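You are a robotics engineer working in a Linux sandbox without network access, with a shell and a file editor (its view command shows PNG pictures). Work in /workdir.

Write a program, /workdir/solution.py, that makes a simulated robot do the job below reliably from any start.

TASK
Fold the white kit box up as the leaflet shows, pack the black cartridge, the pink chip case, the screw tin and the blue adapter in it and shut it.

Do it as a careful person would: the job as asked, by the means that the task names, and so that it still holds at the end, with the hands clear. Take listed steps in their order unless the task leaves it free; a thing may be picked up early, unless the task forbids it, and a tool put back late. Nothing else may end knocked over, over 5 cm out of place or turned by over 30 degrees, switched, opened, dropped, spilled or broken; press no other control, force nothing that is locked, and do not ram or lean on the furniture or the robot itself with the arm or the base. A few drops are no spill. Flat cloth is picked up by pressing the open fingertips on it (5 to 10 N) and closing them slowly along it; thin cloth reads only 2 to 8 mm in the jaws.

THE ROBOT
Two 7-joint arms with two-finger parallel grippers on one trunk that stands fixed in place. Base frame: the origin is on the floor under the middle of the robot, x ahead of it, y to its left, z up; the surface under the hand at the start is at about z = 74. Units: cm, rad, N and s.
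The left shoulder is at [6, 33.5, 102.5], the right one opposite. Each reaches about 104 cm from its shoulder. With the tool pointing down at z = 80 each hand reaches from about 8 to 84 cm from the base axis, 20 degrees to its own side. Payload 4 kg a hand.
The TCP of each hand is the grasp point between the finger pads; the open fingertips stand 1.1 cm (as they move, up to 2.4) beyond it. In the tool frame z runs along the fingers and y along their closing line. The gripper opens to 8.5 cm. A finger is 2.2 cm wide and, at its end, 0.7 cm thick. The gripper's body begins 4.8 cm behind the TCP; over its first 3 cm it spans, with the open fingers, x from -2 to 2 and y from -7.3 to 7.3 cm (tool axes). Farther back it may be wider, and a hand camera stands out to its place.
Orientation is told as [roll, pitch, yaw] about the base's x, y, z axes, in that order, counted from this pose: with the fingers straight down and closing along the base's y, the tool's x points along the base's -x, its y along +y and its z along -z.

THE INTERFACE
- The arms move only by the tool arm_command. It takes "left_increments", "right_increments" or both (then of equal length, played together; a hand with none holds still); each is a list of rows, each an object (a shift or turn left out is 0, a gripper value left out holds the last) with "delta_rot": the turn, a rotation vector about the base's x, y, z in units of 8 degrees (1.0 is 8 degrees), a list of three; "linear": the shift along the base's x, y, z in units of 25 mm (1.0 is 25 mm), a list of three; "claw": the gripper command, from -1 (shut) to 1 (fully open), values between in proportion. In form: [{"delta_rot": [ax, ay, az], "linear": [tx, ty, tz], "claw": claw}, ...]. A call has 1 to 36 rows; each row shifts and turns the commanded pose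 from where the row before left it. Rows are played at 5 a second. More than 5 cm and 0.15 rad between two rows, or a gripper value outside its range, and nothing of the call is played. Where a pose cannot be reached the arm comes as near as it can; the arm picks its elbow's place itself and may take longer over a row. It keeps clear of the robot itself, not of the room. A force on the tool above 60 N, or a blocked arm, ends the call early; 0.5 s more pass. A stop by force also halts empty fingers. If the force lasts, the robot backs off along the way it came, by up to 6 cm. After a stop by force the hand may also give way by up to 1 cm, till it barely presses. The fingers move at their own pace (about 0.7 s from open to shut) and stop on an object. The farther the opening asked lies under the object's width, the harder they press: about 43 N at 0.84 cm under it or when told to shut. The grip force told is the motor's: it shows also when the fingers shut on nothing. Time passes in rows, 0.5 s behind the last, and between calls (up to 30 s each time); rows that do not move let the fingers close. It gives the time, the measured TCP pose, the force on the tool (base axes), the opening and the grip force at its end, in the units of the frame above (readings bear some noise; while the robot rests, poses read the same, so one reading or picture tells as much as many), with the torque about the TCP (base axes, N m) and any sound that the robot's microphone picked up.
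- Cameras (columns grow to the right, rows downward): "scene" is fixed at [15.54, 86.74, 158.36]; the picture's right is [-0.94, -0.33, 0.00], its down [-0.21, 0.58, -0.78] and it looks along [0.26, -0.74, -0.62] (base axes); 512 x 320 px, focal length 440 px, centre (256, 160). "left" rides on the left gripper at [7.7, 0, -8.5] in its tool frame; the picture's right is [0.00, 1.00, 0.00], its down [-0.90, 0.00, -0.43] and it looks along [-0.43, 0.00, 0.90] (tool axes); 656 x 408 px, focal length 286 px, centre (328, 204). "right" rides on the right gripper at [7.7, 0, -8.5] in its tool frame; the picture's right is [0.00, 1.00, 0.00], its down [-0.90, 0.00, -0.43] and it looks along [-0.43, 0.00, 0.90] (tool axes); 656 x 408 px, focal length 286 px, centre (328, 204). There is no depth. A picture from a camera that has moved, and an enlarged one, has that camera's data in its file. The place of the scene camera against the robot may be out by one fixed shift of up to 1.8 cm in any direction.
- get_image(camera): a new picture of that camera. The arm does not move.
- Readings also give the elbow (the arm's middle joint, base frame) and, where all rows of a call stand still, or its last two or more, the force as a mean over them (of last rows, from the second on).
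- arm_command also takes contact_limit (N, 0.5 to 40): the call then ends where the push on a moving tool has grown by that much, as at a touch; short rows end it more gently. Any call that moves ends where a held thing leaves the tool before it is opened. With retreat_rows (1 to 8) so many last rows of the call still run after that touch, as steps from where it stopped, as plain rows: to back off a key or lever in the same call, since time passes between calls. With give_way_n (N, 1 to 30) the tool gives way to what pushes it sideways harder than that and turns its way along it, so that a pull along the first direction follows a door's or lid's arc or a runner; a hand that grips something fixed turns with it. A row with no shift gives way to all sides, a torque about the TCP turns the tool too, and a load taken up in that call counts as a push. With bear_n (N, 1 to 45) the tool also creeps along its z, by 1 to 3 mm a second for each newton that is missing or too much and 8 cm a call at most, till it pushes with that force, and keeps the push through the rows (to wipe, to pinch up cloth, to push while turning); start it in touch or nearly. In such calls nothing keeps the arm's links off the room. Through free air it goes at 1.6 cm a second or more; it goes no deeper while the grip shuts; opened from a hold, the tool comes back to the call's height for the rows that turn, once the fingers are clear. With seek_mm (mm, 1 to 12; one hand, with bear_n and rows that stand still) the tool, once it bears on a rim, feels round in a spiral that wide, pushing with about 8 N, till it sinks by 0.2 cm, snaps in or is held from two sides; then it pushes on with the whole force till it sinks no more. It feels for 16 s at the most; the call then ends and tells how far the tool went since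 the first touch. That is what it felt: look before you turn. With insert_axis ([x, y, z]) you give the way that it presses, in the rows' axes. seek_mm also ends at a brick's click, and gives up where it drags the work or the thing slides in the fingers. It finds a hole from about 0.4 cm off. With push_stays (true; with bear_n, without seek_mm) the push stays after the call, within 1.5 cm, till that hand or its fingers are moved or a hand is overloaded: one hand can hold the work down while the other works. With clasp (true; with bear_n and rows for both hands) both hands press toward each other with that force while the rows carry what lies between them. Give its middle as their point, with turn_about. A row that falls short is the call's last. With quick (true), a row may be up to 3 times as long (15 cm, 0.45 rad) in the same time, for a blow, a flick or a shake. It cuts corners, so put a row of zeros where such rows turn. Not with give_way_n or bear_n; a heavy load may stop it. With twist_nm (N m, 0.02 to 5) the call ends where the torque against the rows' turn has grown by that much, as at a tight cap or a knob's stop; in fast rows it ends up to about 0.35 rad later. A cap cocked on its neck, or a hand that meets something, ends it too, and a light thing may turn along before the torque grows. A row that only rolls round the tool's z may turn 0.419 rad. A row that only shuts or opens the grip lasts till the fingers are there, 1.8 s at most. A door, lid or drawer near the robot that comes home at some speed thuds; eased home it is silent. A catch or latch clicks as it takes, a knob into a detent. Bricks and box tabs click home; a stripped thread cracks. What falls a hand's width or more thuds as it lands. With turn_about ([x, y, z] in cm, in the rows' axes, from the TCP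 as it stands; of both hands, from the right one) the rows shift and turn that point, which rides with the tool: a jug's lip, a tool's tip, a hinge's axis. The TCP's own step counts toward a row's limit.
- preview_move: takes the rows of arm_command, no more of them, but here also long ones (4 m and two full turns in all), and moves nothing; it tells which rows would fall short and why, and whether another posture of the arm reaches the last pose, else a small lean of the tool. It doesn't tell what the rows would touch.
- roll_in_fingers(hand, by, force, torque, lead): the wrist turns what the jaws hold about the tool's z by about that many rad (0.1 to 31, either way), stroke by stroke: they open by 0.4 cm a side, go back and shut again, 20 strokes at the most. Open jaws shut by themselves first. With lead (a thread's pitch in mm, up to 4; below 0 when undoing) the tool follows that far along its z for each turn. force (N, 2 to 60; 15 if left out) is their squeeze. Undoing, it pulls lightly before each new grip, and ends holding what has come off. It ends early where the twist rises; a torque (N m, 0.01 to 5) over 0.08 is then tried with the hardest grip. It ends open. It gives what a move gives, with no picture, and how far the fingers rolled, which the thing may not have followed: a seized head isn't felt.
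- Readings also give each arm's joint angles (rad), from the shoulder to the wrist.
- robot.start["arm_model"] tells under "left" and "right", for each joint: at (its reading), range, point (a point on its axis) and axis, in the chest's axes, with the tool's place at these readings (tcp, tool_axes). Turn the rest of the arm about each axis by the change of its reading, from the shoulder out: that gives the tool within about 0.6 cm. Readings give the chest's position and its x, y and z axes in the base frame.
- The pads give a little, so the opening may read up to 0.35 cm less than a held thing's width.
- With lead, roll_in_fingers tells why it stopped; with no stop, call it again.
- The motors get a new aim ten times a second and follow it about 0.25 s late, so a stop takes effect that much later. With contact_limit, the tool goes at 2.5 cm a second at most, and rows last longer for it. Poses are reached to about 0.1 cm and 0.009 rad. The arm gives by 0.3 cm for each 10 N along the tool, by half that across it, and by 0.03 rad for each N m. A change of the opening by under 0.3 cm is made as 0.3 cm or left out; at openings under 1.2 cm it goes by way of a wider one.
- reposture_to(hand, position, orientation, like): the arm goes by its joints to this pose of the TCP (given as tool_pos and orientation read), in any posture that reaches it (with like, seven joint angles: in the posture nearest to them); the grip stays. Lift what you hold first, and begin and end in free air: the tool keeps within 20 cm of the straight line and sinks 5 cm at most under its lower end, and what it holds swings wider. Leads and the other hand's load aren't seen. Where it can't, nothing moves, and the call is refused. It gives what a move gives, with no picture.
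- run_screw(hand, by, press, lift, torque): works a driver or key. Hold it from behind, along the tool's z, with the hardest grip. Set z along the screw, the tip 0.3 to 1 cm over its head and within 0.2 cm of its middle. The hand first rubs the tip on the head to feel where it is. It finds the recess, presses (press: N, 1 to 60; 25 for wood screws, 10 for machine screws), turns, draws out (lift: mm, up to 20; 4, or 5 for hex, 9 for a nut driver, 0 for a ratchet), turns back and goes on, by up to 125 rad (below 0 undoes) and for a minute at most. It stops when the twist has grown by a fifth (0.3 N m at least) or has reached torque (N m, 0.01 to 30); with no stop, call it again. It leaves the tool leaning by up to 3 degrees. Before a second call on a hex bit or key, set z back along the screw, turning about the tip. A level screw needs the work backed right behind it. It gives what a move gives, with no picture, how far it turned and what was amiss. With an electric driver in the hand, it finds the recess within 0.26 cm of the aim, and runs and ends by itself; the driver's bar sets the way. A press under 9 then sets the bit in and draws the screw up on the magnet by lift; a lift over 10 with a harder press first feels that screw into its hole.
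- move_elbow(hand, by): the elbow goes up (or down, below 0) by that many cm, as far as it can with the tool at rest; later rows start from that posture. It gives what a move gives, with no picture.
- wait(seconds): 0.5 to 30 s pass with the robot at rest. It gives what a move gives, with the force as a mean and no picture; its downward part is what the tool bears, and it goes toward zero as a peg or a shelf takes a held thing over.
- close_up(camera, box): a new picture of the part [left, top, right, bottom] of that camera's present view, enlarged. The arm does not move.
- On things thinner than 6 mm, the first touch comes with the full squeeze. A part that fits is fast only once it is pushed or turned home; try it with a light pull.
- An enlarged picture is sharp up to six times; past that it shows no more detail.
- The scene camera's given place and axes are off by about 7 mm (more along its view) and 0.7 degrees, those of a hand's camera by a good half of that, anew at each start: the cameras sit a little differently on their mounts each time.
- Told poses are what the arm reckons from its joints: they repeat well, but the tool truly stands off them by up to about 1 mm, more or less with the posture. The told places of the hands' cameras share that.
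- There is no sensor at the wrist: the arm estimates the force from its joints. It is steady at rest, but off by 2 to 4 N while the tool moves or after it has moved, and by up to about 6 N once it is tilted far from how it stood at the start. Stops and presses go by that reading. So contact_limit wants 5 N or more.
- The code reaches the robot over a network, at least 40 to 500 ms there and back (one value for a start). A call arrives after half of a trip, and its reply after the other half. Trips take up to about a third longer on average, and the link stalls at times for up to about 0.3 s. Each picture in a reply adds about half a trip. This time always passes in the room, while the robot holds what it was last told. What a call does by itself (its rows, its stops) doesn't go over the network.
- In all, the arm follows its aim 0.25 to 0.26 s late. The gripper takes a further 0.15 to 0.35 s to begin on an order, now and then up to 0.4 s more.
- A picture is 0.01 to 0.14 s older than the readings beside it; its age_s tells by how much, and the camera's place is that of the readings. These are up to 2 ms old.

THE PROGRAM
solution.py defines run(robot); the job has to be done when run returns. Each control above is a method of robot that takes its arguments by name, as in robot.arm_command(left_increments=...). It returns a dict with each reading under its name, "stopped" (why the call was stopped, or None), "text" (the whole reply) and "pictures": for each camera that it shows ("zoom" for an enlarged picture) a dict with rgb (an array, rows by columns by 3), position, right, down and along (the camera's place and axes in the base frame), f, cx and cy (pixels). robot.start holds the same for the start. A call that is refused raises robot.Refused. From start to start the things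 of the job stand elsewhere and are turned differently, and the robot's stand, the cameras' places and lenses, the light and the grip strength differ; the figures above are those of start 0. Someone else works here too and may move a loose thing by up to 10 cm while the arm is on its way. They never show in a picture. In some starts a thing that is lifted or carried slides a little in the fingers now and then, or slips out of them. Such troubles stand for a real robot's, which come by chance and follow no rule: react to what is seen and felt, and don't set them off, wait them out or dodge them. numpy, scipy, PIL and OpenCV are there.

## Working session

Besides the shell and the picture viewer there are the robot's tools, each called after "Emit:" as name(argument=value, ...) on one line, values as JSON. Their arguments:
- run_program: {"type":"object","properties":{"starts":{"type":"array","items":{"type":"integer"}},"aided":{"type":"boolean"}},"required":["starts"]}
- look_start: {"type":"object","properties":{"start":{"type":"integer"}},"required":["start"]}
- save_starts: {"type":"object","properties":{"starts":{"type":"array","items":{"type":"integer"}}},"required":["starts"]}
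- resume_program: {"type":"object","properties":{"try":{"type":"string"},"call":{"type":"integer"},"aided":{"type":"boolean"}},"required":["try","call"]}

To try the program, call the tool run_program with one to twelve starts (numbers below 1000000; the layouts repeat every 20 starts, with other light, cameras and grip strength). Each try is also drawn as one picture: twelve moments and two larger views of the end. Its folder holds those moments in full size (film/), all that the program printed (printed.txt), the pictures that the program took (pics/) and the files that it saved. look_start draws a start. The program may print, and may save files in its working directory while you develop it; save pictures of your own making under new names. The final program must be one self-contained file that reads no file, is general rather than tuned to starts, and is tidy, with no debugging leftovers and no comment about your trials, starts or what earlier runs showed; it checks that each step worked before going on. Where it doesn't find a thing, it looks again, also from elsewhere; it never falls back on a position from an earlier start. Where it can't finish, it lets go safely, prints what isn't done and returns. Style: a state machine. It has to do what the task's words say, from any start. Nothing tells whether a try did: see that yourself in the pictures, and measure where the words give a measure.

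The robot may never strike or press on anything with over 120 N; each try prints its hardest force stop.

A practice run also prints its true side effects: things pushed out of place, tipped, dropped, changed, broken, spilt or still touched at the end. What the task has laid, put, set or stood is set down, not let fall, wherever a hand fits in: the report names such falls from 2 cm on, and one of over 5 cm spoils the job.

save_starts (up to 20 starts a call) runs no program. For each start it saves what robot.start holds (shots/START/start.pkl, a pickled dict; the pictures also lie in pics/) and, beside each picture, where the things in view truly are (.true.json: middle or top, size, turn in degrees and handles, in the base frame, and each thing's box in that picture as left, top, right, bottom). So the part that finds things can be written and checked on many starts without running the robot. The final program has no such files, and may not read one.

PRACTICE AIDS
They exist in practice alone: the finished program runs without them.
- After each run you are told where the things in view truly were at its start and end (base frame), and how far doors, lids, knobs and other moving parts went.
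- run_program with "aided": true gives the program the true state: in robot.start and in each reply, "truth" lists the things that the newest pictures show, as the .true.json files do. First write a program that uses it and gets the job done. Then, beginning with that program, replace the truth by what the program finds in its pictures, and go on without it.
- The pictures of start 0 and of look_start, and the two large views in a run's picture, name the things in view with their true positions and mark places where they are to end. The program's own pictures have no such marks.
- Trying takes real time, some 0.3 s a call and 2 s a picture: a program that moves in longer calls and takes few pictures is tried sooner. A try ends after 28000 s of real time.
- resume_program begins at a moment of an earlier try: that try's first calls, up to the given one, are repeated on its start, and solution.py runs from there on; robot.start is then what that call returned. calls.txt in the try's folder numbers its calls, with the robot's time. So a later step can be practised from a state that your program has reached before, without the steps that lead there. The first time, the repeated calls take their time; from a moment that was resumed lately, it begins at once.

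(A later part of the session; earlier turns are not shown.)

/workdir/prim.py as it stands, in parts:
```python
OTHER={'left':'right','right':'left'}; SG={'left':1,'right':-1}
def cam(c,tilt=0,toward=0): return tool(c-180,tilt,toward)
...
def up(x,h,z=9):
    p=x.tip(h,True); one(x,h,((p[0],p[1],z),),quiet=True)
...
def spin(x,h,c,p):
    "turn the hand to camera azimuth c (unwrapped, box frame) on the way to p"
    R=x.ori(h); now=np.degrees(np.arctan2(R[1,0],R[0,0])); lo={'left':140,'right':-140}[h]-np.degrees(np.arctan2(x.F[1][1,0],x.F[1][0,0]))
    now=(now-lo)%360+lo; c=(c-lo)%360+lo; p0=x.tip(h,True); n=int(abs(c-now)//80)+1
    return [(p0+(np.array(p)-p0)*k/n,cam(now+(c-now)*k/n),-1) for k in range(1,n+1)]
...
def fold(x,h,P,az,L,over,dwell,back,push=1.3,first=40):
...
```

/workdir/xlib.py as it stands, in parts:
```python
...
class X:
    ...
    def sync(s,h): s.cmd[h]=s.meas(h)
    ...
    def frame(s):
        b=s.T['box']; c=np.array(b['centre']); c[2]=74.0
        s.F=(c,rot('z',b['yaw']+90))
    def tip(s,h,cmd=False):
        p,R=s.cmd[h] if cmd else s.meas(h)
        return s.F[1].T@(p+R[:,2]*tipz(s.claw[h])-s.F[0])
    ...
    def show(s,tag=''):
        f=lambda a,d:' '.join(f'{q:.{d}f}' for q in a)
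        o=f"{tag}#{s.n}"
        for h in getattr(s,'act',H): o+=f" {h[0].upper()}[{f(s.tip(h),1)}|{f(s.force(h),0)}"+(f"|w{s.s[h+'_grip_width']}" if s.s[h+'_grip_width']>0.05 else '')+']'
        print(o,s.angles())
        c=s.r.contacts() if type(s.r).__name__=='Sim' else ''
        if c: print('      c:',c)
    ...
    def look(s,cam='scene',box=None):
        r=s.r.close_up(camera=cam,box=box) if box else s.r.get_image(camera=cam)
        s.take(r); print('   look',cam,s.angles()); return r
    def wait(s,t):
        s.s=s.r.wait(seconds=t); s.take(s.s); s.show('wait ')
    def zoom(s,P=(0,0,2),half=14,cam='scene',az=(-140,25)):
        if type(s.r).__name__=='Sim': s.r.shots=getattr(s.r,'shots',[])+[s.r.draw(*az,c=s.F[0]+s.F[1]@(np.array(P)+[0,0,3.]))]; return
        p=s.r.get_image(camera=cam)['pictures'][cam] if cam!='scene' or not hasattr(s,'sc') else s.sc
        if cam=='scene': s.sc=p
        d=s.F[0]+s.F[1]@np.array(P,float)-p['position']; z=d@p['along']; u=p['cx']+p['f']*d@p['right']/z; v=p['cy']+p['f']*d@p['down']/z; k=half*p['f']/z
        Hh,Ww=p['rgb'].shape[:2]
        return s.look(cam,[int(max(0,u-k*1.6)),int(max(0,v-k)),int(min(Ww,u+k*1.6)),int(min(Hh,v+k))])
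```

Emit:
resume_program(try="028_start2", call=133, aided=true)

```text
start 2: the program ran to its end; ended at 402 s after 20 calls; force stops 0; side effects: kit box front is still touched; kit box roll is still touched; picture: runs/030_start2/film.png
truly, at the start (base frame, cm): white kit box middle [40.0, 1.7, 74.1], turned -70.0 degrees; black cartridge middle [42.4, 26.7, 74.9], turned -58.0 degrees; white kit box inside top [40.1, 1.7, 74.3], turned -70.0 degrees; pink chip case middle [55.3, 27.5, 75.0], turned -51.0 degrees; screw tin middle [43.1, -23.8, 75.0], turned 172.0 degrees; blue adapter middle [32.4, -21.6, 74.8], turned 5.0 degrees; white kit box right side middle [43.6, -8.5, 74.1], turned to 0.0 degrees (shut 90.0, open 0.0); white kit box right back ear middle [52.6, -5.3, 74.1], turned to 0.0 degrees (shut 90.0, open 0.0); white kit box right front ear middle [34.4, -11.8, 74.1], turned to -0.0 degrees (shut 90.0, open 0.0); joystick cover middle [44.5, -38.0, 76.3], turned -88.0 degrees; white kit box right lid wing middle [61.1, -1.2, 74.1], turned to 0.0 degrees (shut 90.0, open 0.0); white kit box left back ear middle [45.3, 15.0, 74.1], turned to 0.0 degrees (shut 90.0, open 0.0); white kit box left lid wing middle [54.5, 17.3, 74.1], turned to 0.0 degrees (shut 90.0, open 0.0); white kit box back wall middle [49.0, 4.9, 74.1], turned to -0.0 degrees (shut 90.0, open 0.0); white kit box left side middle [36.3, 11.9, 74.1], turned to 0.0 degrees (shut 90.0, open 0.0); fire button middle [32.5, -34.5, 75.4], turned -90.0 degrees
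truly, at the end (base frame, cm): white kit box middle [36.0, 0.9, 74.1], turned -70.0 degrees; black cartridge middle [42.4, 26.7, 74.9], turned -58.0 degrees; white kit box inside top [36.2, 0.9, 74.3], turned -70.0 degrees; pink chip case middle [55.3, 27.5, 75.0], turned -51.0 degrees; screw tin middle [43.1, -23.8, 75.0], turned 172.0 degrees; blue adapter middle [32.4, -21.6, 74.8], turned 5.0 degrees; white kit box wall top middle [29.4, -1.5, 78.5], turned to 88.4 degrees (shut 90.0, open 0.0); white kit box front wall middle [29.1, -1.7, 76.3], turned to 90.6 degrees (shut 90.0, open 0.0); white kit box inner wall middle [29.7, -1.4, 76.3], turned to 90.6 degrees (shut 90.0, open 0.0); white kit box lid middle [46.7, 4.8, 83.7], turned to 45.6 degrees (shut 90.0, open 0.0); white kit box back wall middle [44.5, 4.0, 75.5], turned to 38.7 degrees (shut 90.0, open 0.0); white kit box right lid wing middle [48.2, -3.7, 84.2], turned to 77.1 degrees (shut 90.0, open 0.0); white kit box right back ear middle [45.0, -2.5, 76.3], turned to 84.5 degrees (shut 90.0, open 0.0); white kit box left back ear middle [40.7, 9.3, 76.3], turned to 84.5 degrees (shut 90.0, open 0.0); white kit box left lid wing middle [42.3, 12.3, 84.2], turned to 76.6 degrees (shut 90.0, open 0.0); white kit box left side middle [33.0, 9.0, 76.3], turned to 89.2 degrees (shut 90.0, open 0.0)
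truly, parts that move: white kit box right side turns from 90 (shut) to 0 (open) degrees: 0 at the start, 0 to 89.4 on the way, 89.1 at the end; white kit box right back ear turns from 90 (shut) to 0 (open) degrees: 0 at the start, 0 to 88.6 on the way, 84.5 at the end; white kit box right front ear turns from 90 (shut) to 0 (open) degrees: -0 at the start, -0 to -0 on the way, -0 at the end; white kit box right lid wing turns from 90 (shut) to 0 (open) degrees: 0 at the start, 0 to 85.6 on the way, 77.1 at the end; white kit box left back ear turns from 90 (shut) to 0 (open) degrees: 0 at the start, 0 to 88.6 on the way, 84.5 at the end; white kit box left lid wing turns from 90 (shut) to 0 (open) degrees: 0 at the start, 0 to 84.4 on the way, 76.6 at the end; white kit box back wall turns from 90 (shut) to 0 (open) degrees: -0 at the start, -0 to 78.3 on the way, 38.7 at the end; white kit box left side turns from 90 (shut) to 0 (open) degrees: 0 at the start, 0 to 89.8 on the way, 89.2 at the end
   look right SL=90 SR=89 br=81 F=89 T=88 I=91 L=18 wl=84 wr=86 fp=100 box(35.9 0.8 74.1 y-70 t0)
#2 L[30.0 -0.1 2.4|-1 1 1] R[-8.0 -0.0 5.5|1 0 2] bl=82 box(0.0 0.0 0.1 y-70 t0)
#3 R[-7.9 0.0 4.3|-9 -1 26] F=91
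   look right B=13 L=39 box(0.0 0.1 0.1 y-70 t0)
#5 L[20.8 -0.0 9.9|1 0 -3] 
   look right B=24 L=68 box(0.1 0.1 0.1 y-70 t0)
#7 L[12.0 -0.0 13.2|5 0 -1] 
   look right B=19 L=74
#9 L[12.2 -0.0 7.2|4 1 -1] 
   look right B=9 L=86
#11 L[12.6 -0.1 2.3|6 -1 1] 
   look right bl=84 br=84 B=34 L=80 wl=82 wr=83
#13 L[11.2 -0.1 3.9|11 -2 -1] 
   look right bl=88 br=88 B=78 L=54 wl=77 wr=77
#15 L[8.1 -0.1 5.9|6 3 15] 
   look scene 
   look right bl=84 br=84 B=39 L=46
#18 L[16.8 -0.1 3.4|1 -0 -3] 
   look scene
```

```bash
cd /workdir
cat >> prim.py <<'EOF'
def lidpt(B,L,r,off=0.15):
    d=lambda a:np.array([np.cos(np.radians(a)),np.sin(np.radians(a))])
    return np.array([7.41,0.15])+4.29*d(B)+r*d(B+L)+off*d(B+L-90)
def corner(x,h,P,look=True,**k):
    "the finger's front lower edge goes through the points (u,z),lean"
    x.go(**{h:[((p[0]+1.1*np.cos(np.radians(lean)),0,max(p[1]-1.1*np.sin(np.radians(lean)),1.1*abs(np.sin(np.radians(lean)))-0.03)),cam(0,lean,0)) for p,lean in P]},quiet=True,**k)
    if look: x.look(OTHER[h])
    x.show()
def brace(x,o):
    x.go(**{o:[((-8,0,9),cam(180,20,180)),((-8,0,5.6),)]},quiet=True)
    x.go(**{o:[((-8,0,3.5),),((-7.6,0,3.4),)]},v=0.5,hold=1)
def lid_up(x,h):
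    o=OTHER[h]
    for q in H: up(x,q,12)
    x.go(**{h:spin(x,h,0,(30,0,12)),o:spin(x,o,180,(-8,0,12))},w=0.14,quiet=True)
    brace(x,o); x.go(**{h:((28.5,0,1.5),)},quiet=True)
    go=lambda P,**k:corner(x,h,P,**k)
    def edge(a,lean,drop=1.8,push=0):
        l=np.radians(lean); return (lidpt(0.25*a,0.75*a,13.96)-drop*np.array([np.sin(l),np.cos(l)])-[push,0],lean)
    go([((27,0),0),((25.1,0),0)],v=0.4,hold=1,look=False)
    go([edge(a,0,0.2,0.8) for a in (5,10,15,20)],v=0.7,hold=3)
    go([edge(15,0,0,-1),((26.8,2),0),((26.8,0),0)],v=1)
    go([edge(5,0,1.2,0.5),edge(10,0,1.5,0.5),edge(22,0,1.8,0.3),edge(32,5),edge(42,12),edge(52,20)],v=1)
    go([edge(62,28)]+[(lidpt(0.25*a,0.75*a,12),35) for a in (72,80)],v=1,hold=1)
    go([(lidpt(b,80-b,r),35) for b,r in ((18,9),(15,6),(11,3))],v=1)
    go([(lidpt(8,70,0.8)-[0.2,0],35)],v=0.6,hold=1)
    go([(lidpt(b,60,0.8)-[0.4,0],35) for b in (20,30,40)],v=0.6)
    go([(lidpt(b,45,0.6)-[0.4,0],l) for b,l in ((50,32),(60,28),(70,20))],v=0.6)
    go([(lidpt(b,40,0.3)-[0.5,0],l) for b,l in ((80,12),(90,10))],v=0.6,hold=15)
    go([(lidpt(b,40,0.3),l) for b,l in ((70,20),(50,35))]+[((16,4),35)],v=1,hold=5)
def shut(x,h):
    o=OTHER[h]; go=lambda P,**k:corner(x,h,P,**k)
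    go([((13,2.2),35),((10.6,2.3),35)],v=0.8)
    go([(lidpt(b,40,0)-[0.4,1.0],l) for b,l in ((55,32),(65,26),(75,18),(90,10))],v=0.6)
    go([(lidpt(90,45,0.5)-[0.5,0],5),(lidpt(90,50,1.8)-[0.5,0],0)],v=0.5)
    go([(lidpt(90,L,2)-[0.5,0.1],0) for L in (55,60)],v=0.3)
    go([(lidpt(90,L,2)-[0.5,0.2],0) for L in (65,72)],v=0.3)
    go([(lidpt(90,L,2)-[0.5,0.3],0) for L in (80,90)],v=0.3)
EOF
cat > e.py <<'EOF'
def run(robot):
    x=X(robot); x.look(); x.frame()
    fold(x,'right',(20,-8.22),-90,3.5,172,3,9.5)
    fold(x,'left',(20,8.22),90,3.5,172,3,9.5)
    fold(x,'left',(25.51,0),0,3.44,185,4,9.5)
    lid_up(x,'left')
    x.zoom((3,0,6))
    shut(x,'left')
    x.zoom((3,0,6))
EOF
./mk e.py
```

```text
(no output)
```

Emit:
resume_program(try="026_start2", call=76, aided=true)

```text
start 2: the program ran to its end; ended at 388 s after 76 calls; force stops 0; side effects: kit box front is still touched; kit box roll is still touched; kit box back is still touched; picture: runs/031_start2/film.png
truly, at the start (base frame, cm): white kit box middle [40.0, 1.7, 74.1], turned -70.0 degrees; black cartridge middle [42.4, 26.7, 74.9], turned -58.0 degrees; white kit box inside top [40.1, 1.7, 74.3], turned -70.0 degrees; pink chip case middle [55.3, 27.5, 75.0], turned -51.0 degrees; screw tin middle [43.1, -23.8, 75.0], turned 172.0 degrees; blue adapter middle [32.4, -21.6, 74.8], turned 5.0 degrees; white kit box right side middle [43.6, -8.5, 74.1], turned to 0.0 degrees (shut 90.0, open 0.0); white kit box right back ear middle [52.6, -5.3, 74.1], turned to 0.0 degrees (shut 90.0, open 0.0); white kit box right front ear middle [34.4, -11.8, 74.1], turned to -0.0 degrees (shut 90.0, open 0.0); joystick cover middle [44.5, -38.0, 76.3], turned -88.0 degrees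; white kit box right lid wing middle [61.1, -1.2, 74.1], turned to 0.0 degrees (shut 90.0, open 0.0); white kit box left back ear middle [45.3, 15.0, 74.1], turned to 0.0 degrees (shut 90.0, open 0.0); white kit box left lid wing middle [54.5, 17.3, 74.1], turned to 0.0 degrees (shut 90.0, open 0.0); white kit box back wall middle [49.0, 4.9, 74.1], turned to -0.0 degrees (shut 90.0, open 0.0); white kit box left side middle [36.3, 11.9, 74.1], turned to 0.0 degrees (shut 90.0, open 0.0); fire button middle [32.5, -34.5, 75.4], turned -90.0 degrees
truly, at the end (base frame, cm): white kit box middle [35.8, 0.8, 74.9], turned -71.0 degrees; black cartridge middle [42.4, 26.7, 74.9], turned -58.0 degrees; screw tin middle [43.1, -23.8, 75.0], turned 172.0 degrees; blue adapter middle [32.4, -21.6, 74.8], turned 5.0 degrees; white kit box wall top middle [28.8, -1.6, 78.4], turned to 88.5 degrees (shut 90.0, open 0.0); white kit box back wall middle [42.5, 3.2, 77.7], turned to 91.6 degrees (shut 90.0, open 0.0); white kit box front wall middle [28.6, -1.7, 76.3], turned to 90.8 degrees (shut 90.0, open 0.0); white kit box inner wall middle [29.3, -1.5, 76.4], turned to 90.6 degrees (shut 90.0, open 0.0); white kit box lid middle [37.2, 1.3, 84.3], turned to 42.6 degrees (shut 90.0, open 0.0); white kit box left front ear middle [27.0, 4.0, 76.3], turned to 91.1 degrees (shut 90.0, open 0.0); white kit box left back ear middle [39.1, 8.8, 77.6], turned to 113.2 degrees (shut 90.0, open 0.0); white kit box lid flap middle [31.5, -0.7, 87.3], turned to 100.4 degrees (shut 90.0, open 0.0); white kit box left lid wing middle [33.3, 8.6, 83.3], turned to 93.2 degrees (shut 90.0, open 0.0); white kit box right lid wing middle [38.7, -6.7, 83.3], turned to 95.1 degrees (shut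 90.0, open 0.0); white kit box left side middle [32.7, 8.9, 77.0], turned to 89.1 degrees (shut 90.0, open 0.0); white kit box right side middle [38.4, -7.4, 77.0], turned to 89.1 degrees (shut 90.0, open 0.0)
truly, parts that move: white kit box right side turns from 90 (shut) to 0 (open) degrees: 0 at the start, 0 to 90.2 on the way, 89.1 at the end; white kit box right back ear turns from 90 (shut) to 0 (open) degrees: 0 at the start, 0 to 113.1 on the way, 113.1 at the end; white kit box right front ear turns from 90 (shut) to 0 (open) degrees: -0 at the start, -0 to -0 on the way, -0 at the end; white kit box right lid wing turns from 90 (shut) to 0 (open) degrees: 0 at the start, 0 to 168.9 on the way, 95.1 at the end; white kit box left back ear turns from 90 (shut) to 0 (open) degrees: 0 at the start, 0 to 113.2 on the way, 113.2 at the end; white kit box left lid wing turns from 90 (shut) to 0 (open) degrees: 0 at the start, 0 to 166.7 on the way, 93.2 at the end; white kit box back wall turns from 90 (shut) to 0 (open) degrees: -0 at the start, -0.1 to 91.6 on the way, 91.6 at the end; white kit box left side turns from 90 (shut) to 0 (open) degrees: 0 at the start, 0 to 90.3 on the way, 89.1 at the end
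   look scene SL=90 SR=90 fl=90 bl=82 br=81 F=89 T=88 I=91 box(35.8 0.9 74.1 y-70 t0)
#7 L[20.2 1.2 0.6|-6 15 25] R[19.9 -12.9 0.0|-2 -14 4]  box(0.0 0.0 0.2 y-70 t0)
#8 L[20.2 1.2 0.6|-6 15 25] R[19.9 -12.1 2.3|-3 -13 4] wr=40
#9 L[20.2 1.2 0.6|-5 4 22] R[20.0 -13.9 0.0|-1 3 2] wr=18
#10 L[20.2 1.2 0.6|-5 7 23] R[20.0 -9.6 2.5|3 -4 1] wr=90
#11 L[20.2 1.2 0.6|-5 4 22] R[20.1 -7.0 0.7|2 -2 3] wr=169
#12 L[20.2 1.2 0.6|-4 3 22] R[19.9 -12.0 7.9|-1 1 0] wr=96
#18 L[20.1 12.7 0.1|-2 17 5] R[20.0 -1.4 0.6|-11 -12 24]  box(0.1 -0.0 0.2 y-70 t0)
#19 L[20.1 11.8 2.3|-0 16 5] R[20.1 -1.4 0.6|-10 -12 24] wl=41
#20 L[20.0 13.8 0.0|-0 2 0] R[20.1 -1.4 0.6|-10 -5 22] wl=18 box(0.2 -0.1 0.2 y-70 t0)
#21 L[20.1 9.3 2.7|1 7 -2] R[20.1 -1.4 0.6|-9 -7 23] wl=90
#22 L[20.1 6.8 0.9|-1 2 6] R[20.1 -1.4 0.6|-8 -5 22] wl=167
#23 L[20.1 11.8 8.0|-2 2 -2] R[20.1 -1.4 0.6|-8 -5 22] wl=95
#29 L[30.1 0.0 0.3|19 -2 -0] R[16.3 0.0 0.6|-13 -3 27] fp=5 box(0.1 -0.1 0.2 y-70 t0)
#30 L[28.9 -0.0 2.8|10 2 5] R[16.3 0.1 0.6|-13 -3 27] fp=51
#31 L[31.1 -0.0 0.0|-2 1 1] R[16.4 0.1 0.6|-0 -1 21] fp=24
#32 L[26.6 0.1 2.5|4 -1 -3] R[16.3 0.1 0.6|-2 -2 21] fp=94
#33 L[24.3 0.1 0.6|2 5 10] R[16.3 0.1 0.6|-0 -2 21] fp=172
#34 L[29.2 -0.0 7.9|-0 1 -1] R[16.4 0.1 0.6|-0 -1 21] fp=100
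#39 R[-7.9 -0.1 4.3|-8 -4 28] F=91 box(-0.0 -0.1 0.1 y-70 t0)
#41 L[26.7 0.1 -0.0|8 2 -1] 
   look right B=7 L=13 fp=102
#43 L[25.8 0.1 5.2|8 2 -1] 
   look right fl=91 L=-0 fp=100
#45 L[28.0 0.1 0.0|-1 1 1] 
   look right B=-0 L=52
#47 L[21.3 0.1 10.5|8 2 4] 
   look right L=81 box(0.1 -0.1 0.1 y-70 t0)
#49 L[14.8 0.1 13.1|3 4 4] 
   look right B=6 L=74
#51 L[13.4 0.0 3.3|4 1 0] 
   look right B=1 L=76
#53 L[13.1 0.0 1.0|7 0 1] 
   look right bl=83 br=83 B=31 L=81
#55 L[11.6 0.0 3.1|7 0 -0] 
   look right bl=91 br=92 B=59 L=66
#57 L[9.9 0.0 4.7|9 2 6] 
   look right bl=89 br=100 B=81 L=63 wl=93
#59 L[8.1 -0.0 5.1|3 5 11] 
   look right SR=89 bl=85 B=41 L=44 box(0.1 -0.0 0.1 y-70 t0)
#61 L[16.9 0.0 3.4|1 1 -2] 
   look scene 
   look right br=85
#64 L[11.5 -0.0 1.6|0 -0 -2] 
   look right bl=90 br=90 B=91 L=43 box(0.1 -0.0 0.2 y-70 t1)
#66 L[8.6 -0.1 3.4|7 -0 -5] 
   look right bl=92 br=92 box(0.0 0.0 1.4 y-70 t10)
#68 L[7.9 -0.1 6.0|16 2 0] 
   look right bl=103 br=102 box(0.1 -0.0 1.4 y-70 t10)
#70 L[7.9 -0.1 5.9|22 2 4] 
   look right bl=112 br=112 box(0.1 -0.0 1.2 y-70 t9)
#72 L[8.0 -0.1 5.6|25 2 5] 
   look right bl=113 box(-0.0 -0.1 0.9 y-71 t6)
#74 L[8.1 -0.1 5.0|28 2 6] 
   look scene
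```

```bash
cd /workdir; sed -n '135,142p' runs/031_start2/calls.txt
cat > e.py <<'EOF'
def shut(x,h):
    o=OTHER[h]; go=lambda P,**k:corner(x,h,P,**k); r=1.0
    go([((13,4),35),(lidpt(41,44,r),35)],v=0.8)
    go([(lidpt(b,48,r)-[0.3,0],l) for b,l in ((50,35),(60,32),(70,28))],v=0.6)
    go([(lidpt(b,52,r)-[0.4,0],l) for b,l in ((80,22),(90,15))],v=0.6)
    go([(lidpt(90,L,r)-[0.6,0.2],10) for L in (55,60)],v=0.3)
    go([(lidpt(90,L,r)-[0.6,0.3],5) for L in (65,72)],v=0.3)
    go([(lidpt(90,L,r)-[0.6,0.5],0) for L in (80,90)],v=0.3)
def run(robot):
    x=X(robot); x.look('right'); x.frame()
    shut(x,'left')
    x.zoom((3,0,6))
EOF
./mk e.py
```

```text
135 368.8 s get_image
136 373.1 s arm_command
137 373.3 s get_image
138 373.7 s get_image
139 374.1 s close_up
140 376.8 s arm_command
141 377.1 s get_image
142 379.6 s arm_command
```

Emit:
resume_program(try="031_start2", call=137, aided=true)

```text
start 2: the program ran to its end; ended at 386 s after 15 calls; force stops 0; side effects: kit box front is still touched; kit box roll is still touched; kit box lid is still touched; picture: runs/032_start2/film.png
truly, at the start (base frame, cm): white kit box middle [40.0, 1.7, 74.1], turned -70.0 degrees; black cartridge middle [42.4, 26.7, 74.9], turned -58.0 degrees; white kit box inside top [40.1, 1.7, 74.3], turned -70.0 degrees; pink chip case middle [55.3, 27.5, 75.0], turned -51.0 degrees; screw tin middle [43.1, -23.8, 75.0], turned 172.0 degrees; blue adapter middle [32.4, -21.6, 74.8], turned 5.0 degrees; white kit box right side middle [43.6, -8.5, 74.1], turned to 0.0 degrees (shut 90.0, open 0.0); white kit box right back ear middle [52.6, -5.3, 74.1], turned to 0.0 degrees (shut 90.0, open 0.0); white kit box right front ear middle [34.4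, -11.8, 74.1], turned to -0.0 degrees (shut 90.0, open 0.0); joystick cover middle [44.5, -38.0, 76.3], turned -88.0 degrees; white kit box right lid wing middle [61.1, -1.2, 74.1], turned to 0.0 degrees (shut 90.0, open 0.0); white kit box left back ear middle [45.3, 15.0, 74.1], turned to 0.0 degrees (shut 90.0, open 0.0); white kit box left lid wing middle [54.5, 17.3, 74.1], turned to 0.0 degrees (shut 90.0, open 0.0); white kit box back wall middle [49.0, 4.9, 74.1], turned to -0.0 degrees (shut 90.0, open 0.0); white kit box left side middle [36.3, 11.9, 74.1], turned to 0.0 degrees (shut 90.0, open 0.0); fire button middle [32.5, -34.5, 75.4], turned -90.0 degrees
truly, at the end (base frame, cm): white kit box middle [36.0, 0.9, 74.1], turned -70.0 degrees; black cartridge middle [42.4, 26.7, 74.9], turned -58.0 degrees; white kit box inside top [36.1, 0.9, 74.3], turned -70.0 degrees; screw tin middle [43.1, -23.8, 75.0], turned 172.0 degrees; blue adapter middle [32.4, -21.6, 74.8], turned 5.0 degrees; white kit box wall top middle [29.4, -1.5, 78.5], turned to 88.5 degrees (shut 90.0, open 0.0); white kit box front wall middle [29.0, -1.6, 76.3], turned to 90.6 degrees (shut 90.0, open 0.0); white kit box lid flap middle [30.2, -1.2, 76.9], turned to 100.2 degrees (shut 90.0, open 0.0); white kit box back wall middle [42.9, 3.4, 76.3], turned to 90.6 degrees (shut 90.0, open 0.0); white kit box inner wall middle [29.7, -1.4, 76.3], turned to 90.6 degrees (shut 90.0, open 0.0); white kit box lid middle [36.4, 1.0, 78.5], turned to 88.7 degrees (shut 90.0, open 0.0); white kit box left front ear middle [27.3, 4.1, 76.3], turned to 91.0 degrees (shut 90.0, open 0.0); white kit box left back ear middle [40.5, 9.1, 76.3], turned to 90.0 degrees (shut 90.0, open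 0.0); white kit box right lid wing middle [38.8, -6.7, 76.9], turned to 95.1 degrees (shut 90.0, open 0.0); white kit box left lid wing middle [33.4, 8.6, 76.9], turned to 93.2 degrees (shut 90.0, open 0.0); white kit box left side middle [33.0, 9.0, 76.3], turned to 89.3 degrees (shut 90.0, open 0.0)
truly, parts that move: white kit box right side turns from 90 (shut) to 0 (open) degrees: 0 at the start, 0 to 90.2 on the way, 89.1 at the end; white kit box right back ear turns from 90 (shut) to 0 (open) degrees: 0 at the start, 0 to 100.2 on the way, 90 at the end; white kit box right front ear turns from 90 (shut) to 0 (open) degrees: -0 at the start, -0 to -0 on the way, -0 at the end; white kit box right lid wing turns from 90 (shut) to 0 (open) degrees: 0 at the start, 0 to 168.9 on the way, 95.1 at the end; white kit box left back ear turns from 90 (shut) to 0 (open) degrees: 0 at the start, 0 to 91.3 on the way, 90 at the end; white kit box left lid wing turns from 90 (shut) to 0 (open) degrees: 0 at the start, 0 to 166.7 on the way, 93.2 at the end; white kit box back wall turns from 90 (shut) to 0 (open) degrees: -0 at the start, -0.1 to 90.6 on the way, 90.6 at the end; white kit box left side turns from 90 (shut) to 0 (open) degrees: 0 at the start, 0 to 90.3 on the way, 89.3 at the end
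   look right SL=89 SR=89 fl=91 bl=85 F=91 T=88 I=91 B=41 L=44 wl=93 wr=95 box(35.9 0.9 74.1 y-70 t0)
   look right br=85 fp=100 box(0.0 0.0 0.1 y-70 t0)
#3 L[11.9 -0.0 3.2|2 1 -1] 
   look right bl=88 br=88 B=72 L=47
#5 L[9.3 0.0 4.6|2 0 -3] 
   look right bl=90 br=90 B=91 L=58
#7 L[7.5 -0.0 4.9|5 2 1] 
   look right L=70
#9 L[7.3 -0.0 4.8|7 2 4] 
   look right L=78 box(0.1 -0.0 0.1 y-70 t0)
#11 L[7.2 -0.1 4.7|5 2 6] 
   look right L=89
#13 L[7.2 -0.1 4.6|5 3 8] 
   look scene
```

```bash
cd /workdir; tail -3 runs/032_start2/calls.txt; cat > e.py <<'EOF'
def run(robot):
    x=X(robot); x.look('right'); x.frame()
    x.go(right=[((-8.3,0,5),),((-8,0,9),),((-4,0,9),)],v=1); x.look('right'); print(x.tip('right'))
    x.go(right=[((-4,0,5.5),)],v=0.5,hold=3); x.look('right')
    x.go(right=[((-4,0,5.0),)],v=0.5,hold=10); x.look('right')
    x.go(right=[((-4,0,12),)],v=0.5,hold=3); x.look('right')
    x.go(left=[((7.8,0,6),),((9,0,14),)],v=0.5,hold=3); x.look('right')
    x.wait(3); x.look('right')
    x.zoom((3,0,6))
EOF
./mk e.py
```

```text
150 385.4 s get_image
151 385.8 s get_image
152 386.2 s close_up
```

Emit:
resume_program(try="032_start2", call=150, aided=true)

```text
start 2: the program ran to its end; ended at 411 s after 15 calls; force stops 0; side effects: kit box lid is still touched; picture: runs/033_start2/film.png
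truly, at the start (base frame, cm): white kit box middle [40.0, 1.7, 74.1], turned -70.0 degrees; black cartridge middle [42.4, 26.7, 74.9], turned -58.0 degrees; white kit box inside top [40.1, 1.7, 74.3], turned -70.0 degrees; pink chip case middle [55.3, 27.5, 75.0], turned -51.0 degrees; screw tin middle [43.1, -23.8, 75.0], turned 172.0 degrees; blue adapter middle [32.4, -21.6, 74.8], turned 5.0 degrees; white kit box right side middle [43.6, -8.5, 74.1], turned to 0.0 degrees (shut 90.0, open 0.0); white kit box right back ear middle [52.6, -5.3, 74.1], turned to 0.0 degrees (shut 90.0, open 0.0); white kit box right front ear middle [34.4, -11.8, 74.1], turned to -0.0 degrees (shut 90.0, open 0.0); joystick cover middle [44.5, -38.0, 76.3], turned -88.0 degrees; white kit box right lid wing middle [61.1, -1.2, 74.1], turned to 0.0 degrees (shut 90.0, open 0.0); white kit box left back ear middle [45.3, 15.0, 74.1], turned to 0.0 degrees (shut 90.0, open 0.0); white kit box left lid wing middle [54.5, 17.3, 74.1], turned to 0.0 degrees (shut 90.0, open 0.0); white kit box back wall middle [49.0, 4.9, 74.1], turned to -0.0 degrees (shut 90.0, open 0.0); white kit box left side middle [36.3, 11.9, 74.1], turned to 0.0 degrees (shut 90.0, open 0.0); fire button middle [32.5, -34.5, 75.4], turned -90.0 degrees
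truly, at the end (base frame, cm): white kit box middle [35.7, 0.9, 74.1], turned -70.0 degrees; black cartridge middle [42.4, 26.7, 74.9], turned -58.0 degrees; white kit box inside top [35.9, 0.9, 74.3], turned -70.0 degrees; pink chip case middle [55.3, 27.5, 75.0], turned -51.0 degrees; screw tin middle [43.1, -23.8, 75.0], turned 172.0 degrees; blue adapter middle [32.4, -21.6, 74.8], turned 5.0 degrees; white kit box lid flap middle [31.1, -0.8, 83.1], turned to 100.2 degrees (shut 90.0, open 0.0); white kit box lid middle [37.4, 1.5, 81.6], turned to 69.5 degrees (shut 90.0, open 0.0); white kit box wall top middle [29.0, -1.5, 78.5], turned to 88.5 degrees (shut 90.0, open 0.0); white kit box front wall middle [28.7, -1.6, 76.3], turned to 89.3 degrees (shut 90.0, open 0.0); white kit box right lid wing middle [39.2, -6.5, 80.3], turned to 95.1 degrees (shut 90.0, open 0.0); white kit box left lid wing middle [33.7, 8.8, 80.3], turned to 93.2 degrees (shut 90.0, open 0.0); white kit box back wall middle [42.9, 3.5, 76.3], turned to 83.4 degrees (shut 90.0, open 0.0); white kit box right side middle [38.6, -7.3, 76.3], turned to 89.4 degrees (shut 90.0, open 0.0); white kit box left side middle [32.8, 9.0, 76.3], turned to 89.4 degrees (shut 90.0, open 0.0); white kit box left back ear middle [40.3, 9.1, 76.3], turned to 89.0 degrees (shut 90.0, open 0.0)
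truly, parts that move: white kit box right side turns from 90 (shut) to 0 (open) degrees: 0 at the start, 0 to 89.4 on the way, 89.4 at the end; white kit box right back ear turns from 90 (shut) to 0 (open) degrees: 0 at the start, 0 to 90.1 on the way, 89 at the end; white kit box right front ear turns from 90 (shut) to 0 (open) degrees: -0 at the start, -0 to -0 on the way, -0 at the end; white kit box right lid wing turns from 90 (shut) to 0 (open) degrees: 0 at the start, 0 to 95.1 on the way, 95.1 at the end; white kit box left back ear turns from 90 (shut) to 0 (open) degrees: 0 at the start, 0 to 90 on the way, 89 at the end; white kit box left lid wing turns from 90 (shut) to 0 (open) degrees: 0 at the start, 0 to 93.2 on the way, 93.2 at the end; white kit box back wall turns from 90 (shut) to 0 (open) degrees: -0 at the start, -0 to 90.6 on the way, 83.4 at the end; white kit box left side turns from 90 (shut) to 0 (open) degrees: 0 at the start, 0 to 89.4 on the way, 89.4 at the end
   look right SL=89 bl=90 br=90 F=91 T=88 B=91 L=89 wl=93 wr=95 fp=100 box(36.0 0.9 74.1 y-70 t0)
#2 R[-3.9 -0.1 8.0|-0 -1 0] F=89 box(-0.1 0.0 0.1 y-70 t0)
   look right  box(-0.1 -0.1 0.1 y-70 t0)
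[-3.88 -0.13  8.05]
#4 R[-3.9 -0.1 4.6|1 -0 2] SR=89 L=91
   look right 
#6 R[-3.9 -0.1 4.3|0 1 6] L=92
   look right 
#8 R[-3.9 -0.1 11.1|-0 1 0] L=90
   look right 
#10 L[8.9 -0.0 13.4|-1 3 -3] B=83 L=70 box(-0.3 0.1 0.1 y-70 t0)
   look right 
wait #12 L[8.9 -0.0 13.4|-1 3 -3] 
   look right 
   look scene
```

```bash
cd /workdir
python3 - <<'EOF'
s=open('prim.py').read()
s=s[:s.index('def corner(')]
s+='''def corner(x,h,P,look=True,az=0,**k):
    "the finger's front lower edge goes through the points (u,z),lean"
    g=np.cos(np.radians(az))
    x.go(**{h:[((p[0]+g*1.1*np.cos(np.radians(lean)),0,max(p[1]-1.1*np.sin(np.radians(lean)),1.1*abs(np.sin(np.radians(lean)))-0.03)),cam(az,lean,az)) for p,lean in P]},quiet=True,**k)
    if look: x.look(look if isinstance(look,str) else OTHER[h])
    x.show()
def brace(x,o):
    x.go(**{o:[((-7.8,0,9),cam(180,30,180)),((-7.8,0,5.6),)]},quiet=True)
    x.go(**{o:[((-7.8,0,4.4),),((-7.3,0,3.4),)]},v=0.5,hold=1)
def lid_up(x,h):
    o=OTHER[h]
    for q in H: up(x,q,12)
    x.go(**{h:spin(x,h,0,(31,0,12)),o:spin(x,o,180,(-8,0,12))},w=0.14,quiet=True)
    brace(x,o); x.go(**{h:((30,0,1.5),)},quiet=True)
    go=lambda P,**k:corner(x,h,P,**k)
    def edge(a,lean,drop=1.8,push=0):
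        l=np.radians(lean); return (lidpt(0.15*a,0.85*a,13.96)-drop*np.array([np.sin(l),np.cos(l)])-[push,0],lean)
    go([((28.5,0),0),((25.2,0),0)],v=0.6,hold=1)
    go([edge(a,0,0.3,0.5) for a in (5,10,15,20,25)],v=0.7)
    go([edge(35,0,0.4,0.4),edge(45,5,0.6,0.3)],v=0.7)
    go([edge(52,15,1.5),edge(60,28)]+[(lidpt(8,a-8,12),35) for a in (70,77)],v=1,hold=1)
    go([(lidpt(b,76-b,r),35) for b,r in ((6,9),(4,6),(2,3),(1,1.3))],v=1,hold=1)
    go([(lidpt(b,L,1.3)-[0.3,0],35) for b,L in ((10,68),(20,62),(30,58))],v=0.6)
    go([(lidpt(b,L,1.3)-[0.3,0],35) for b,L in ((42,55),(55,52))],v=0.6,hold=8)
    go([(lidpt(35,45,1.3),35),((12.6,3),35),((12.6,1.3),35)],v=0.8)
    go([(lidpt(b,0,-0.8)-[0.5,0],l) for b,l in ((30,35),(45,35),(60,30),(75,20),(90,10))],v=0.6,hold=15)
    go([(lidpt(b,0,-0.8),l) for b,l in ((70,20),(50,35))]+[((16,4),35)],v=1,hold=5)
'''
open('prim.py','w').write(s)
EOF
cat > e.py <<'EOF'
def run(robot):
    x=X(robot); x.look(); x.frame()
    fold(x,'right',(20,-8.22),-90,3.5,172,3,9.5)
    fold(x,'left',(20,8.22),90,3.5,172,3,9.5)
    fold(x,'left',(25.51,0),0,3.44,102,0.2,9.5)
    lid_up(x,'left')
    h='left'; go=lambda P,**k:corner(x,h,P,**k); r=1.0
    go([((13,4.3),35),(lidpt(47,42,r),35)],v=0.8)
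    go([(lidpt(b,48,r)-[0.3,0],l) for b,l in ((55,35),(62,32),(70,30))],v=0.6)
    go([(lidpt(b,52,r)-[0.4,0],l) for b,l in ((80,30),(90,30))],v=0.6)
    go([(lidpt(90,60,r)-[0.7,1.0],30)],v=0.4,hold=2)
    x.zoom((3,0,6))
EOF
./mk e.py
```

```text
(no output)
```

Emit:
resume_program(try="026_start2", call=76, aided=true)

```text
start 2: the program ran to its end; ended at 378 s after 70 calls; force stops 0; side effects: kit box front is still touched; kit box roll is still touched; kit box lid is still touched; picture: runs/034_start2/film.png
truly, at the start (base frame, cm): white kit box middle [40.0, 1.7, 74.1], turned -70.0 degrees; black cartridge middle [42.4, 26.7, 74.9], turned -58.0 degrees; white kit box inside top [40.1, 1.7, 74.3], turned -70.0 degrees; pink chip case middle [55.3, 27.5, 75.0], turned -51.0 degrees; screw tin middle [43.1, -23.8, 75.0], turned 172.0 degrees; blue adapter middle [32.4, -21.6, 74.8], turned 5.0 degrees; white kit box right side middle [43.6, -8.5, 74.1], turned to 0.0 degrees (shut 90.0, open 0.0); white kit box right back ear middle [52.6, -5.3, 74.1], turned to 0.0 degrees (shut 90.0, open 0.0); white kit box right front ear middle [34.4, -11.8, 74.1], turned to -0.0 degrees (shut 90.0, open 0.0); joystick cover middle [44.5, -38.0, 76.3], turned -88.0 degrees; white kit box right lid wing middle [61.1, -1.2, 74.1], turned to 0.0 degrees (shut 90.0, open 0.0); white kit box left back ear middle [45.3, 15.0, 74.1], turned to 0.0 degrees (shut 90.0, open 0.0); white kit box left lid wing middle [54.5, 17.3, 74.1], turned to 0.0 degrees (shut 90.0, open 0.0); white kit box back wall middle [49.0, 4.9, 74.1], turned to -0.0 degrees (shut 90.0, open 0.0); white kit box left side middle [36.3, 11.9, 74.1], turned to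 0.0 degrees (shut 90.0, open 0.0); fire button middle [32.5, -34.5, 75.4], turned -90.0 degrees
truly, at the end (base frame, cm): white kit box middle [36.2, 1.0, 74.1], turned -70.0 degrees; black cartridge middle [42.4, 26.7, 74.9], turned -58.0 degrees; pink chip case middle [55.3, 27.5, 75.0], turned -51.0 degrees; screw tin middle [43.1, -23.8, 75.0], turned 172.0 degrees; blue adapter middle [32.4, -21.6, 74.8], turned 5.0 degrees; white kit box wall top middle [29.6, -1.3, 78.5], turned to 88.3 degrees (shut 90.0, open 0.0); white kit box front wall middle [29.2, -1.4, 76.3], turned to 90.6 degrees (shut 90.0, open 0.0); white kit box back wall middle [43.1, 3.5, 76.3], turned to 90.7 degrees (shut 90.0, open 0.0); white kit box inner wall middle [29.9, -1.2, 76.3], turned to 90.7 degrees (shut 90.0, open 0.0); white kit box lid flap middle [30.1, -1.1, 84.1], turned to 52.9 degrees (shut 90.0, open 0.0); white kit box lid middle [37.3, 1.5, 81.6], turned to 61.9 degrees (shut 90.0, open 0.0); white kit box left front ear middle [27.5, 4.3, 76.3], turned to 90.8 degrees (shut 90.0, open 0.0); white kit box right back ear middle [44.9, -2.4, 76.3], turned to 90.2 degrees (shut 90.0, open 0.0); white kit box left back ear middle [40.7, 9.3, 76.3], turned to 90.1 degrees (shut 90.0, open 0.0); white kit box right lid wing middle [39.1, -6.4, 80.3], turned to 95.4 degrees (shut 90.0, open 0.0); white kit box left lid wing middle [33.7, 8.7, 80.3], turned to 94.7 degrees (shut 90.0, open 0.0)
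truly, parts that move: white kit box right side turns from 90 (shut) to 0 (open) degrees: 0 at the start, 0 to 90.2 on the way, 89.1 at the end; white kit box right back ear turns from 90 (shut) to 0 (open) degrees: 0 at the start, 0 to 90.2 on the way, 90.2 at the end; white kit box right front ear turns from 90 (shut) to 0 (open) degrees: -0 at the start, -0 to -0 on the way, -0 at the end; white kit box right lid wing turns from 90 (shut) to 0 (open) degrees: 0 at the start, 0 to 167.7 on the way, 95.4 at the end; white kit box left back ear turns from 90 (shut) to 0 (open) degrees: 0 at the start, 0 to 90.1 on the way, 90.1 at the end; white kit box left lid wing turns from 90 (shut) to 0 (open) degrees: 0 at the start, 0 to 166.5 on the way, 94.7 at the end; white kit box back wall turns from 90 (shut) to 0 (open) degrees: -0 at the start, -0.1 to 90.7 on the way, 90.7 at the end; white kit box left side turns from 90 (shut) to 0 (open) degrees: 0 at the start, 0 to 90.3 on the way, 90.1 at the end
   look scene SL=90 SR=90 fl=90 bl=82 br=81 F=89 T=88 I=91 box(35.8 0.9 74.1 y-70 t0)
#7 L[20.1 1.2 0.6|-7 15 25] R[19.9 -12.9 0.0|-2 -14 4]  box(0.0 0.0 0.2 y-70 t0)
#8 L[20.2 1.2 0.6|-6 15 25] R[19.9 -12.1 2.3|-3 -13 4] wr=41
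#9 L[20.2 1.2 0.6|-4 4 22] R[19.9 -14.0 0.0|-1 2 1] wr=18
#10 L[20.2 1.2 0.6|-5 7 22] R[19.9 -9.6 2.6|-1 -5 1] wr=90
#11 L[20.2 1.2 0.6|-5 4 21] R[19.9 -7.0 0.8|-2 -1 4] wr=168
#12 L[20.2 1.2 0.6|-5 4 21] R[19.8 -11.9 8.0|-0 0 1] wr=96
#18 L[20.0 12.7 0.0|2 17 4] R[20.1 -1.4 0.6|-9 -11 23]  box(0.1 -0.0 0.2 y-70 t0)
#19 L[20.1 11.8 2.4|-0 16 3] R[20.2 -1.5 0.6|-8 -11 23] wl=42 box(0.2 -0.1 0.2 y-70 t0)
#20 L[20.0 13.8 0.0|-2 2 0] R[20.2 -1.5 0.6|-7 -4 22] wl=18
#21 L[20.0 9.3 2.6|-1 6 -1] R[20.2 -1.5 0.6|-7 -5 22] wl=90
#22 L[20.0 6.8 0.9|1 3 3] R[20.2 -1.5 0.6|-7 -4 22] wl=166
#23 L[20.0 11.8 8.1|-2 1 -2] R[20.2 -1.5 0.6|-7 -4 22] wl=95
#29 L[30.2 0.0 0.5|19 -2 -1] R[16.3 0.0 0.6|-13 -4 26] fp=7
#30 L[28.9 0.0 2.9|9 3 4] R[16.3 0.0 0.6|-13 -3 25] fp=53
#31 L[31.1 -0.0 0.0|-2 -0 0] R[16.3 0.0 0.6|-2 -2 22] fp=25
#32 L[26.6 0.1 2.7|4 2 -3] R[16.3 0.0 0.6|-5 -1 21] fp=96
#33 L[26.5 0.0 2.7|4 2 -3] R[16.3 0.0 0.6|-3 -1 22] fp=98
#34 L[29.1 -0.1 8.1|-1 3 -1] R[16.3 0.0 0.6|-3 -1 22] fp=54
#39 R[-7.4 -0.0 4.3|-9 -3 22] F=91 box(0.3 -0.0 0.1 y-70 t0)
   look right fp=90
#42 L[27.0 -0.0 0.2|10 -1 -2] 
   look right B=5 L=20 fp=66
#44 L[25.7 -0.0 6.3|10 2 2] 
   look right B=9 L=38 fp=54
#46 L[22.3 -0.0 9.8|2 1 -1] 
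   look right B=14 L=63 box(0.3 -0.0 0.2 y-70 t0)
#48 L[15.4 -0.1 11.7|4 1 -3] 
   look right B=4 L=72 box(0.3 -0.0 0.1 y-70 t0)
#50 L[13.2 -0.0 0.7|5 0 -1] 
   look right SR=89 fl=91 bl=84 br=83 B=33 L=62
#52 L[12.2 0.0 2.8|7 1 -4] 
   look right bl=87 br=87 B=61 L=55
#54 L[10.4 0.0 4.2|5 0 -1] 
   look right bl=83 br=83 B=31 L=39
#56 L[13.4 -0.0 0.6|-0 2 -1] 
   look right bl=90 br=90 B=91 L=37 box(0.3 -0.0 0.5 y-70 t3)
#58 L[8.7 -0.1 3.5|9 1 -2] 
   look right bl=86 br=86 B=47 L=36 box(0.4 0.1 0.1 y-70 t0)
#60 L[16.9 -0.1 3.3|0 2 -5] 
   look right B=54
#62 L[11.4 -0.1 3.6|3 -0 -3] 
   look right bl=89 br=89 B=81
#64 L[9.2 -0.1 4.5|3 1 -2] 
   look right bl=90 br=90 B=91 L=60
#66 L[7.4 -0.1 4.8|7 1 1] 
   look right L=62
#68 L[7.4 -0.2 4.7|8 6 22] 
   look scene  box(0.4 -0.0 0.1 y-70 t0)
```

```bash
cd /workdir; tail -4 runs/034_start2/calls.txt; cat >> prim.py <<'EOF'
def flappt(b,fp,s):
    d=lambda a:np.array([np.cos(np.radians(a)),np.sin(np.radians(a))])
    return lidpt(90,90-b,13.81,0)+s*d(180-b+fp)+0.15*d(90-b+fp)
EOF
cat > e.py <<'EOF'
def run(robot):
    x=X(robot); x.look('right'); x.frame(); x.act=H; x.show()
    x.go(right=[((-8.2,0,4.6),),((-10,0,6.5),),((-13,0,12),)],v=1); x.look('right'); p=x.tip('right'); off=x.tip('right',True)-p; print(off); x.sync('right')
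    go=lambda P,**k:corner(x,'right',P,look='right',az=180,**k); s=1.7
    go([(flappt(28,53,s)+[-1,2],20),(flappt(28,53,s),20)],v=0.8)
    go([(flappt(b,fp,s)+[0.1,0],20) for b,fp in ((27,70),(24,88))],v=0.4)
    go([(flappt(b,fp,s)+[0.25,0],15) for b,fp in ((19,102),)],v=0.4)
    go([(flappt(b,fp,s)+[0.25,0],10) for b,fp in ((14,102),(9,98))],v=0.4)
    go([((-7.5,5.6),10),((-7.5,9),10)],v=0.6)
    go([((-3.5,9),0),((-3.5,6),0),((-3.5,4.2),0)],v=0.6,hold=10)
    x.go(left=[((8,0,6),),((9,0,14),)],v=0.5,hold=3); x.look('right')
    go([((-3.5,14),0)],v=0.6)
    x.wait(10); x.look('right')
    x.zoom((3,0,6))
EOF
./mk e.py
```

```text
143 376.3 s arm_command
144 376.6 s get_image
145 376.9 s get_image
146 377.3 s close_up
```

Emit:
resume_program(try="034_start2", call=144, aided=true)

```text
start 2: the program ran to its end; ended at 422 s after 23 calls; force stops 0; side effects: none; picture: runs/035_start2/film.png
truly, at the start (base frame, cm): white kit box middle [40.0, 1.7, 74.1], turned -70.0 degrees; black cartridge middle [42.4, 26.7, 74.9], turned -58.0 degrees; white kit box inside top [40.1, 1.7, 74.3], turned -70.0 degrees; pink chip case middle [55.3, 27.5, 75.0], turned -51.0 degrees; screw tin middle [43.1, -23.8, 75.0], turned 172.0 degrees; blue adapter middle [32.4, -21.6, 74.8], turned 5.0 degrees; white kit box right side middle [43.6, -8.5, 74.1], turned to 0.0 degrees (shut 90.0, open 0.0); white kit box right back ear middle [52.6, -5.3, 74.1], turned to 0.0 degrees (shut 90.0, open 0.0); white kit box right front ear middle [34.4, -11.8, 74.1], turned to -0.0 degrees (shut 90.0, open 0.0); joystick cover middle [44.5, -38.0, 76.3], turned -88.0 degrees; white kit box right lid wing middle [61.1, -1.2, 74.1], turned to 0.0 degrees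 (shut 90.0, open 0.0); white kit box left back ear middle [45.3, 15.0, 74.1], turned to 0.0 degrees (shut 90.0, open 0.0); white kit box left lid wing middle [54.5, 17.3, 74.1], turned to 0.0 degrees (shut 90.0, open 0.0); white kit box back wall middle [49.0, 4.9, 74.1], turned to -0.0 degrees (shut 90.0, open 0.0); white kit box left side middle [36.3, 11.9, 74.1], turned to 0.0 degrees (shut 90.0, open 0.0); fire button middle [32.5, -34.5, 75.4], turned -90.0 degrees
truly, at the end (base frame, cm): white kit box middle [35.9, 0.7, 74.1], turned -70.0 degrees; black cartridge middle [42.4, 26.7, 74.9], turned -58.0 degrees; white kit box inside top [36.1, 0.7, 74.3], turned -70.0 degrees; pink chip case middle [55.3, 27.5, 75.0], turned -51.0 degrees; screw tin middle [43.1, -23.8, 75.0], turned 172.0 degrees; blue adapter middle [32.4, -21.6, 74.8], turned 5.0 degrees; white kit box wall top middle [29.2, -1.7, 78.5], turned to 88.4 degrees (shut 90.0, open 0.0); white kit box back wall middle [42.9, 3.1, 76.3], turned to 89.8 degrees (shut 90.0, open 0.0); white kit box lid middle [36.4, 0.8, 78.2], turned to 92.5 degrees (shut 90.0, open 0.0); white kit box left back ear middle [40.5, 8.9, 76.3], turned to 89.5 degrees (shut 90.0, open 0.0); white kit box inner wall middle [29.6, -1.6, 76.4], turned to 90.7 degrees (shut 90.0, open 0.0); white kit box lid flap middle [29.9, -1.5, 76.2], turned to 87.6 degrees (shut 90.0, open 0.0); white kit box front wall middle [28.9, -1.8, 76.3], turned to 89.3 degrees (shut 90.0, open 0.0); white kit box left front ear middle [27.2, 3.9, 76.3], turned to 89.5 degrees (shut 90.0, open 0.0); white kit box left lid wing middle [33.5, 8.4, 76.5], turned to 94.5 degrees (shut 90.0, open 0.0); white kit box right lid wing middle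 [38.9, -6.8, 76.5], turned to 95.2 degrees (shut 90.0, open 0.0)
truly, parts that move: white kit box right side turns from 90 (shut) to 0 (open) degrees: 0 at the start, 0 to 90.2 on the way, 89.3 at the end; white kit box right back ear turns from 90 (shut) to 0 (open) degrees: 0 at the start, 0 to 90.2 on the way, 90.2 at the end; white kit box right front ear turns from 90 (shut) to 0 (open) degrees: -0 at the start, -0 to -0 on the way, -0 at the end; white kit box right lid wing turns from 90 (shut) to 0 (open) degrees: 0 at the start, 0 to 167.7 on the way, 95.2 at the end; white kit box left back ear turns from 90 (shut) to 0 (open) degrees: 0 at the start, 0 to 90.2 on the way, 89.5 at the end; white kit box left lid wing turns from 90 (shut) to 0 (open) degrees: 0 at the start, 0 to 166.5 on the way, 94.5 at the end; white kit box back wall turns from 90 (shut) to 0 (open) degrees: -0 at the start, -0.1 to 90.7 on the way, 89.8 at the end; white kit box left side turns from 90 (shut) to 0 (open) degrees: 0 at the start, 0 to 90.3 on the way, 89.3 at the end
   look right fl=91 bl=90 br=90 F=91 T=88 I=91 B=91 L=62 wl=95 wr=95 fp=53 box(36.2 1.0 74.1 y-70 t0)
#1 L[7.0 -0.1 4.7|8 6 22] R[-7.8 0.1 4.2|-6 -2 22]  box(0.0 0.0 0.1 y-70 t0)
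#2 R[-12.9 -0.1 11.2|0 -2 2] SL=89 SR=89 F=89 box(-0.1 -0.1 0.1 y-70 t0)
   look right 
[-0.08  0.13  0.77]
   look right fl=90 box(-0.3 -0.1 0.1 y-70 t0)
#5 R[-7.5 -0.1 9.9|-1 -1 1] 
   look right B=88 L=72 fp=75
#7 R[-7.4 -0.0 8.2|-6 -1 3] 
   look right B=86 L=80 fp=89
#9 R[-7.2 -0.1 6.9|-10 -1 2] 
   look right B=89 L=81 fp=103
#11 R[-7.5 -0.0 4.6|-5 1 2] 
   look right B=91 L=79 fp=96 box(-0.3 -0.2 0.1 y-70 t0)
#13 R[-8.6 -0.0 8.7|0 -0 -0] 
   look right L=92 fp=89 box(-0.4 -0.2 0.1 y-70 t0)
#15 R[-4.6 -0.1 4.2|1 0 2] 
#16 L[8.6 -0.0 12.7|1 1 -4] 
   look right 
   look right fp=88
#19 R[-4.6 -0.1 14.0|0 -1 1] 
wait #20 R[-4.6 -0.1 14.0|0 -1 1] 
   look right 
   look scene
```

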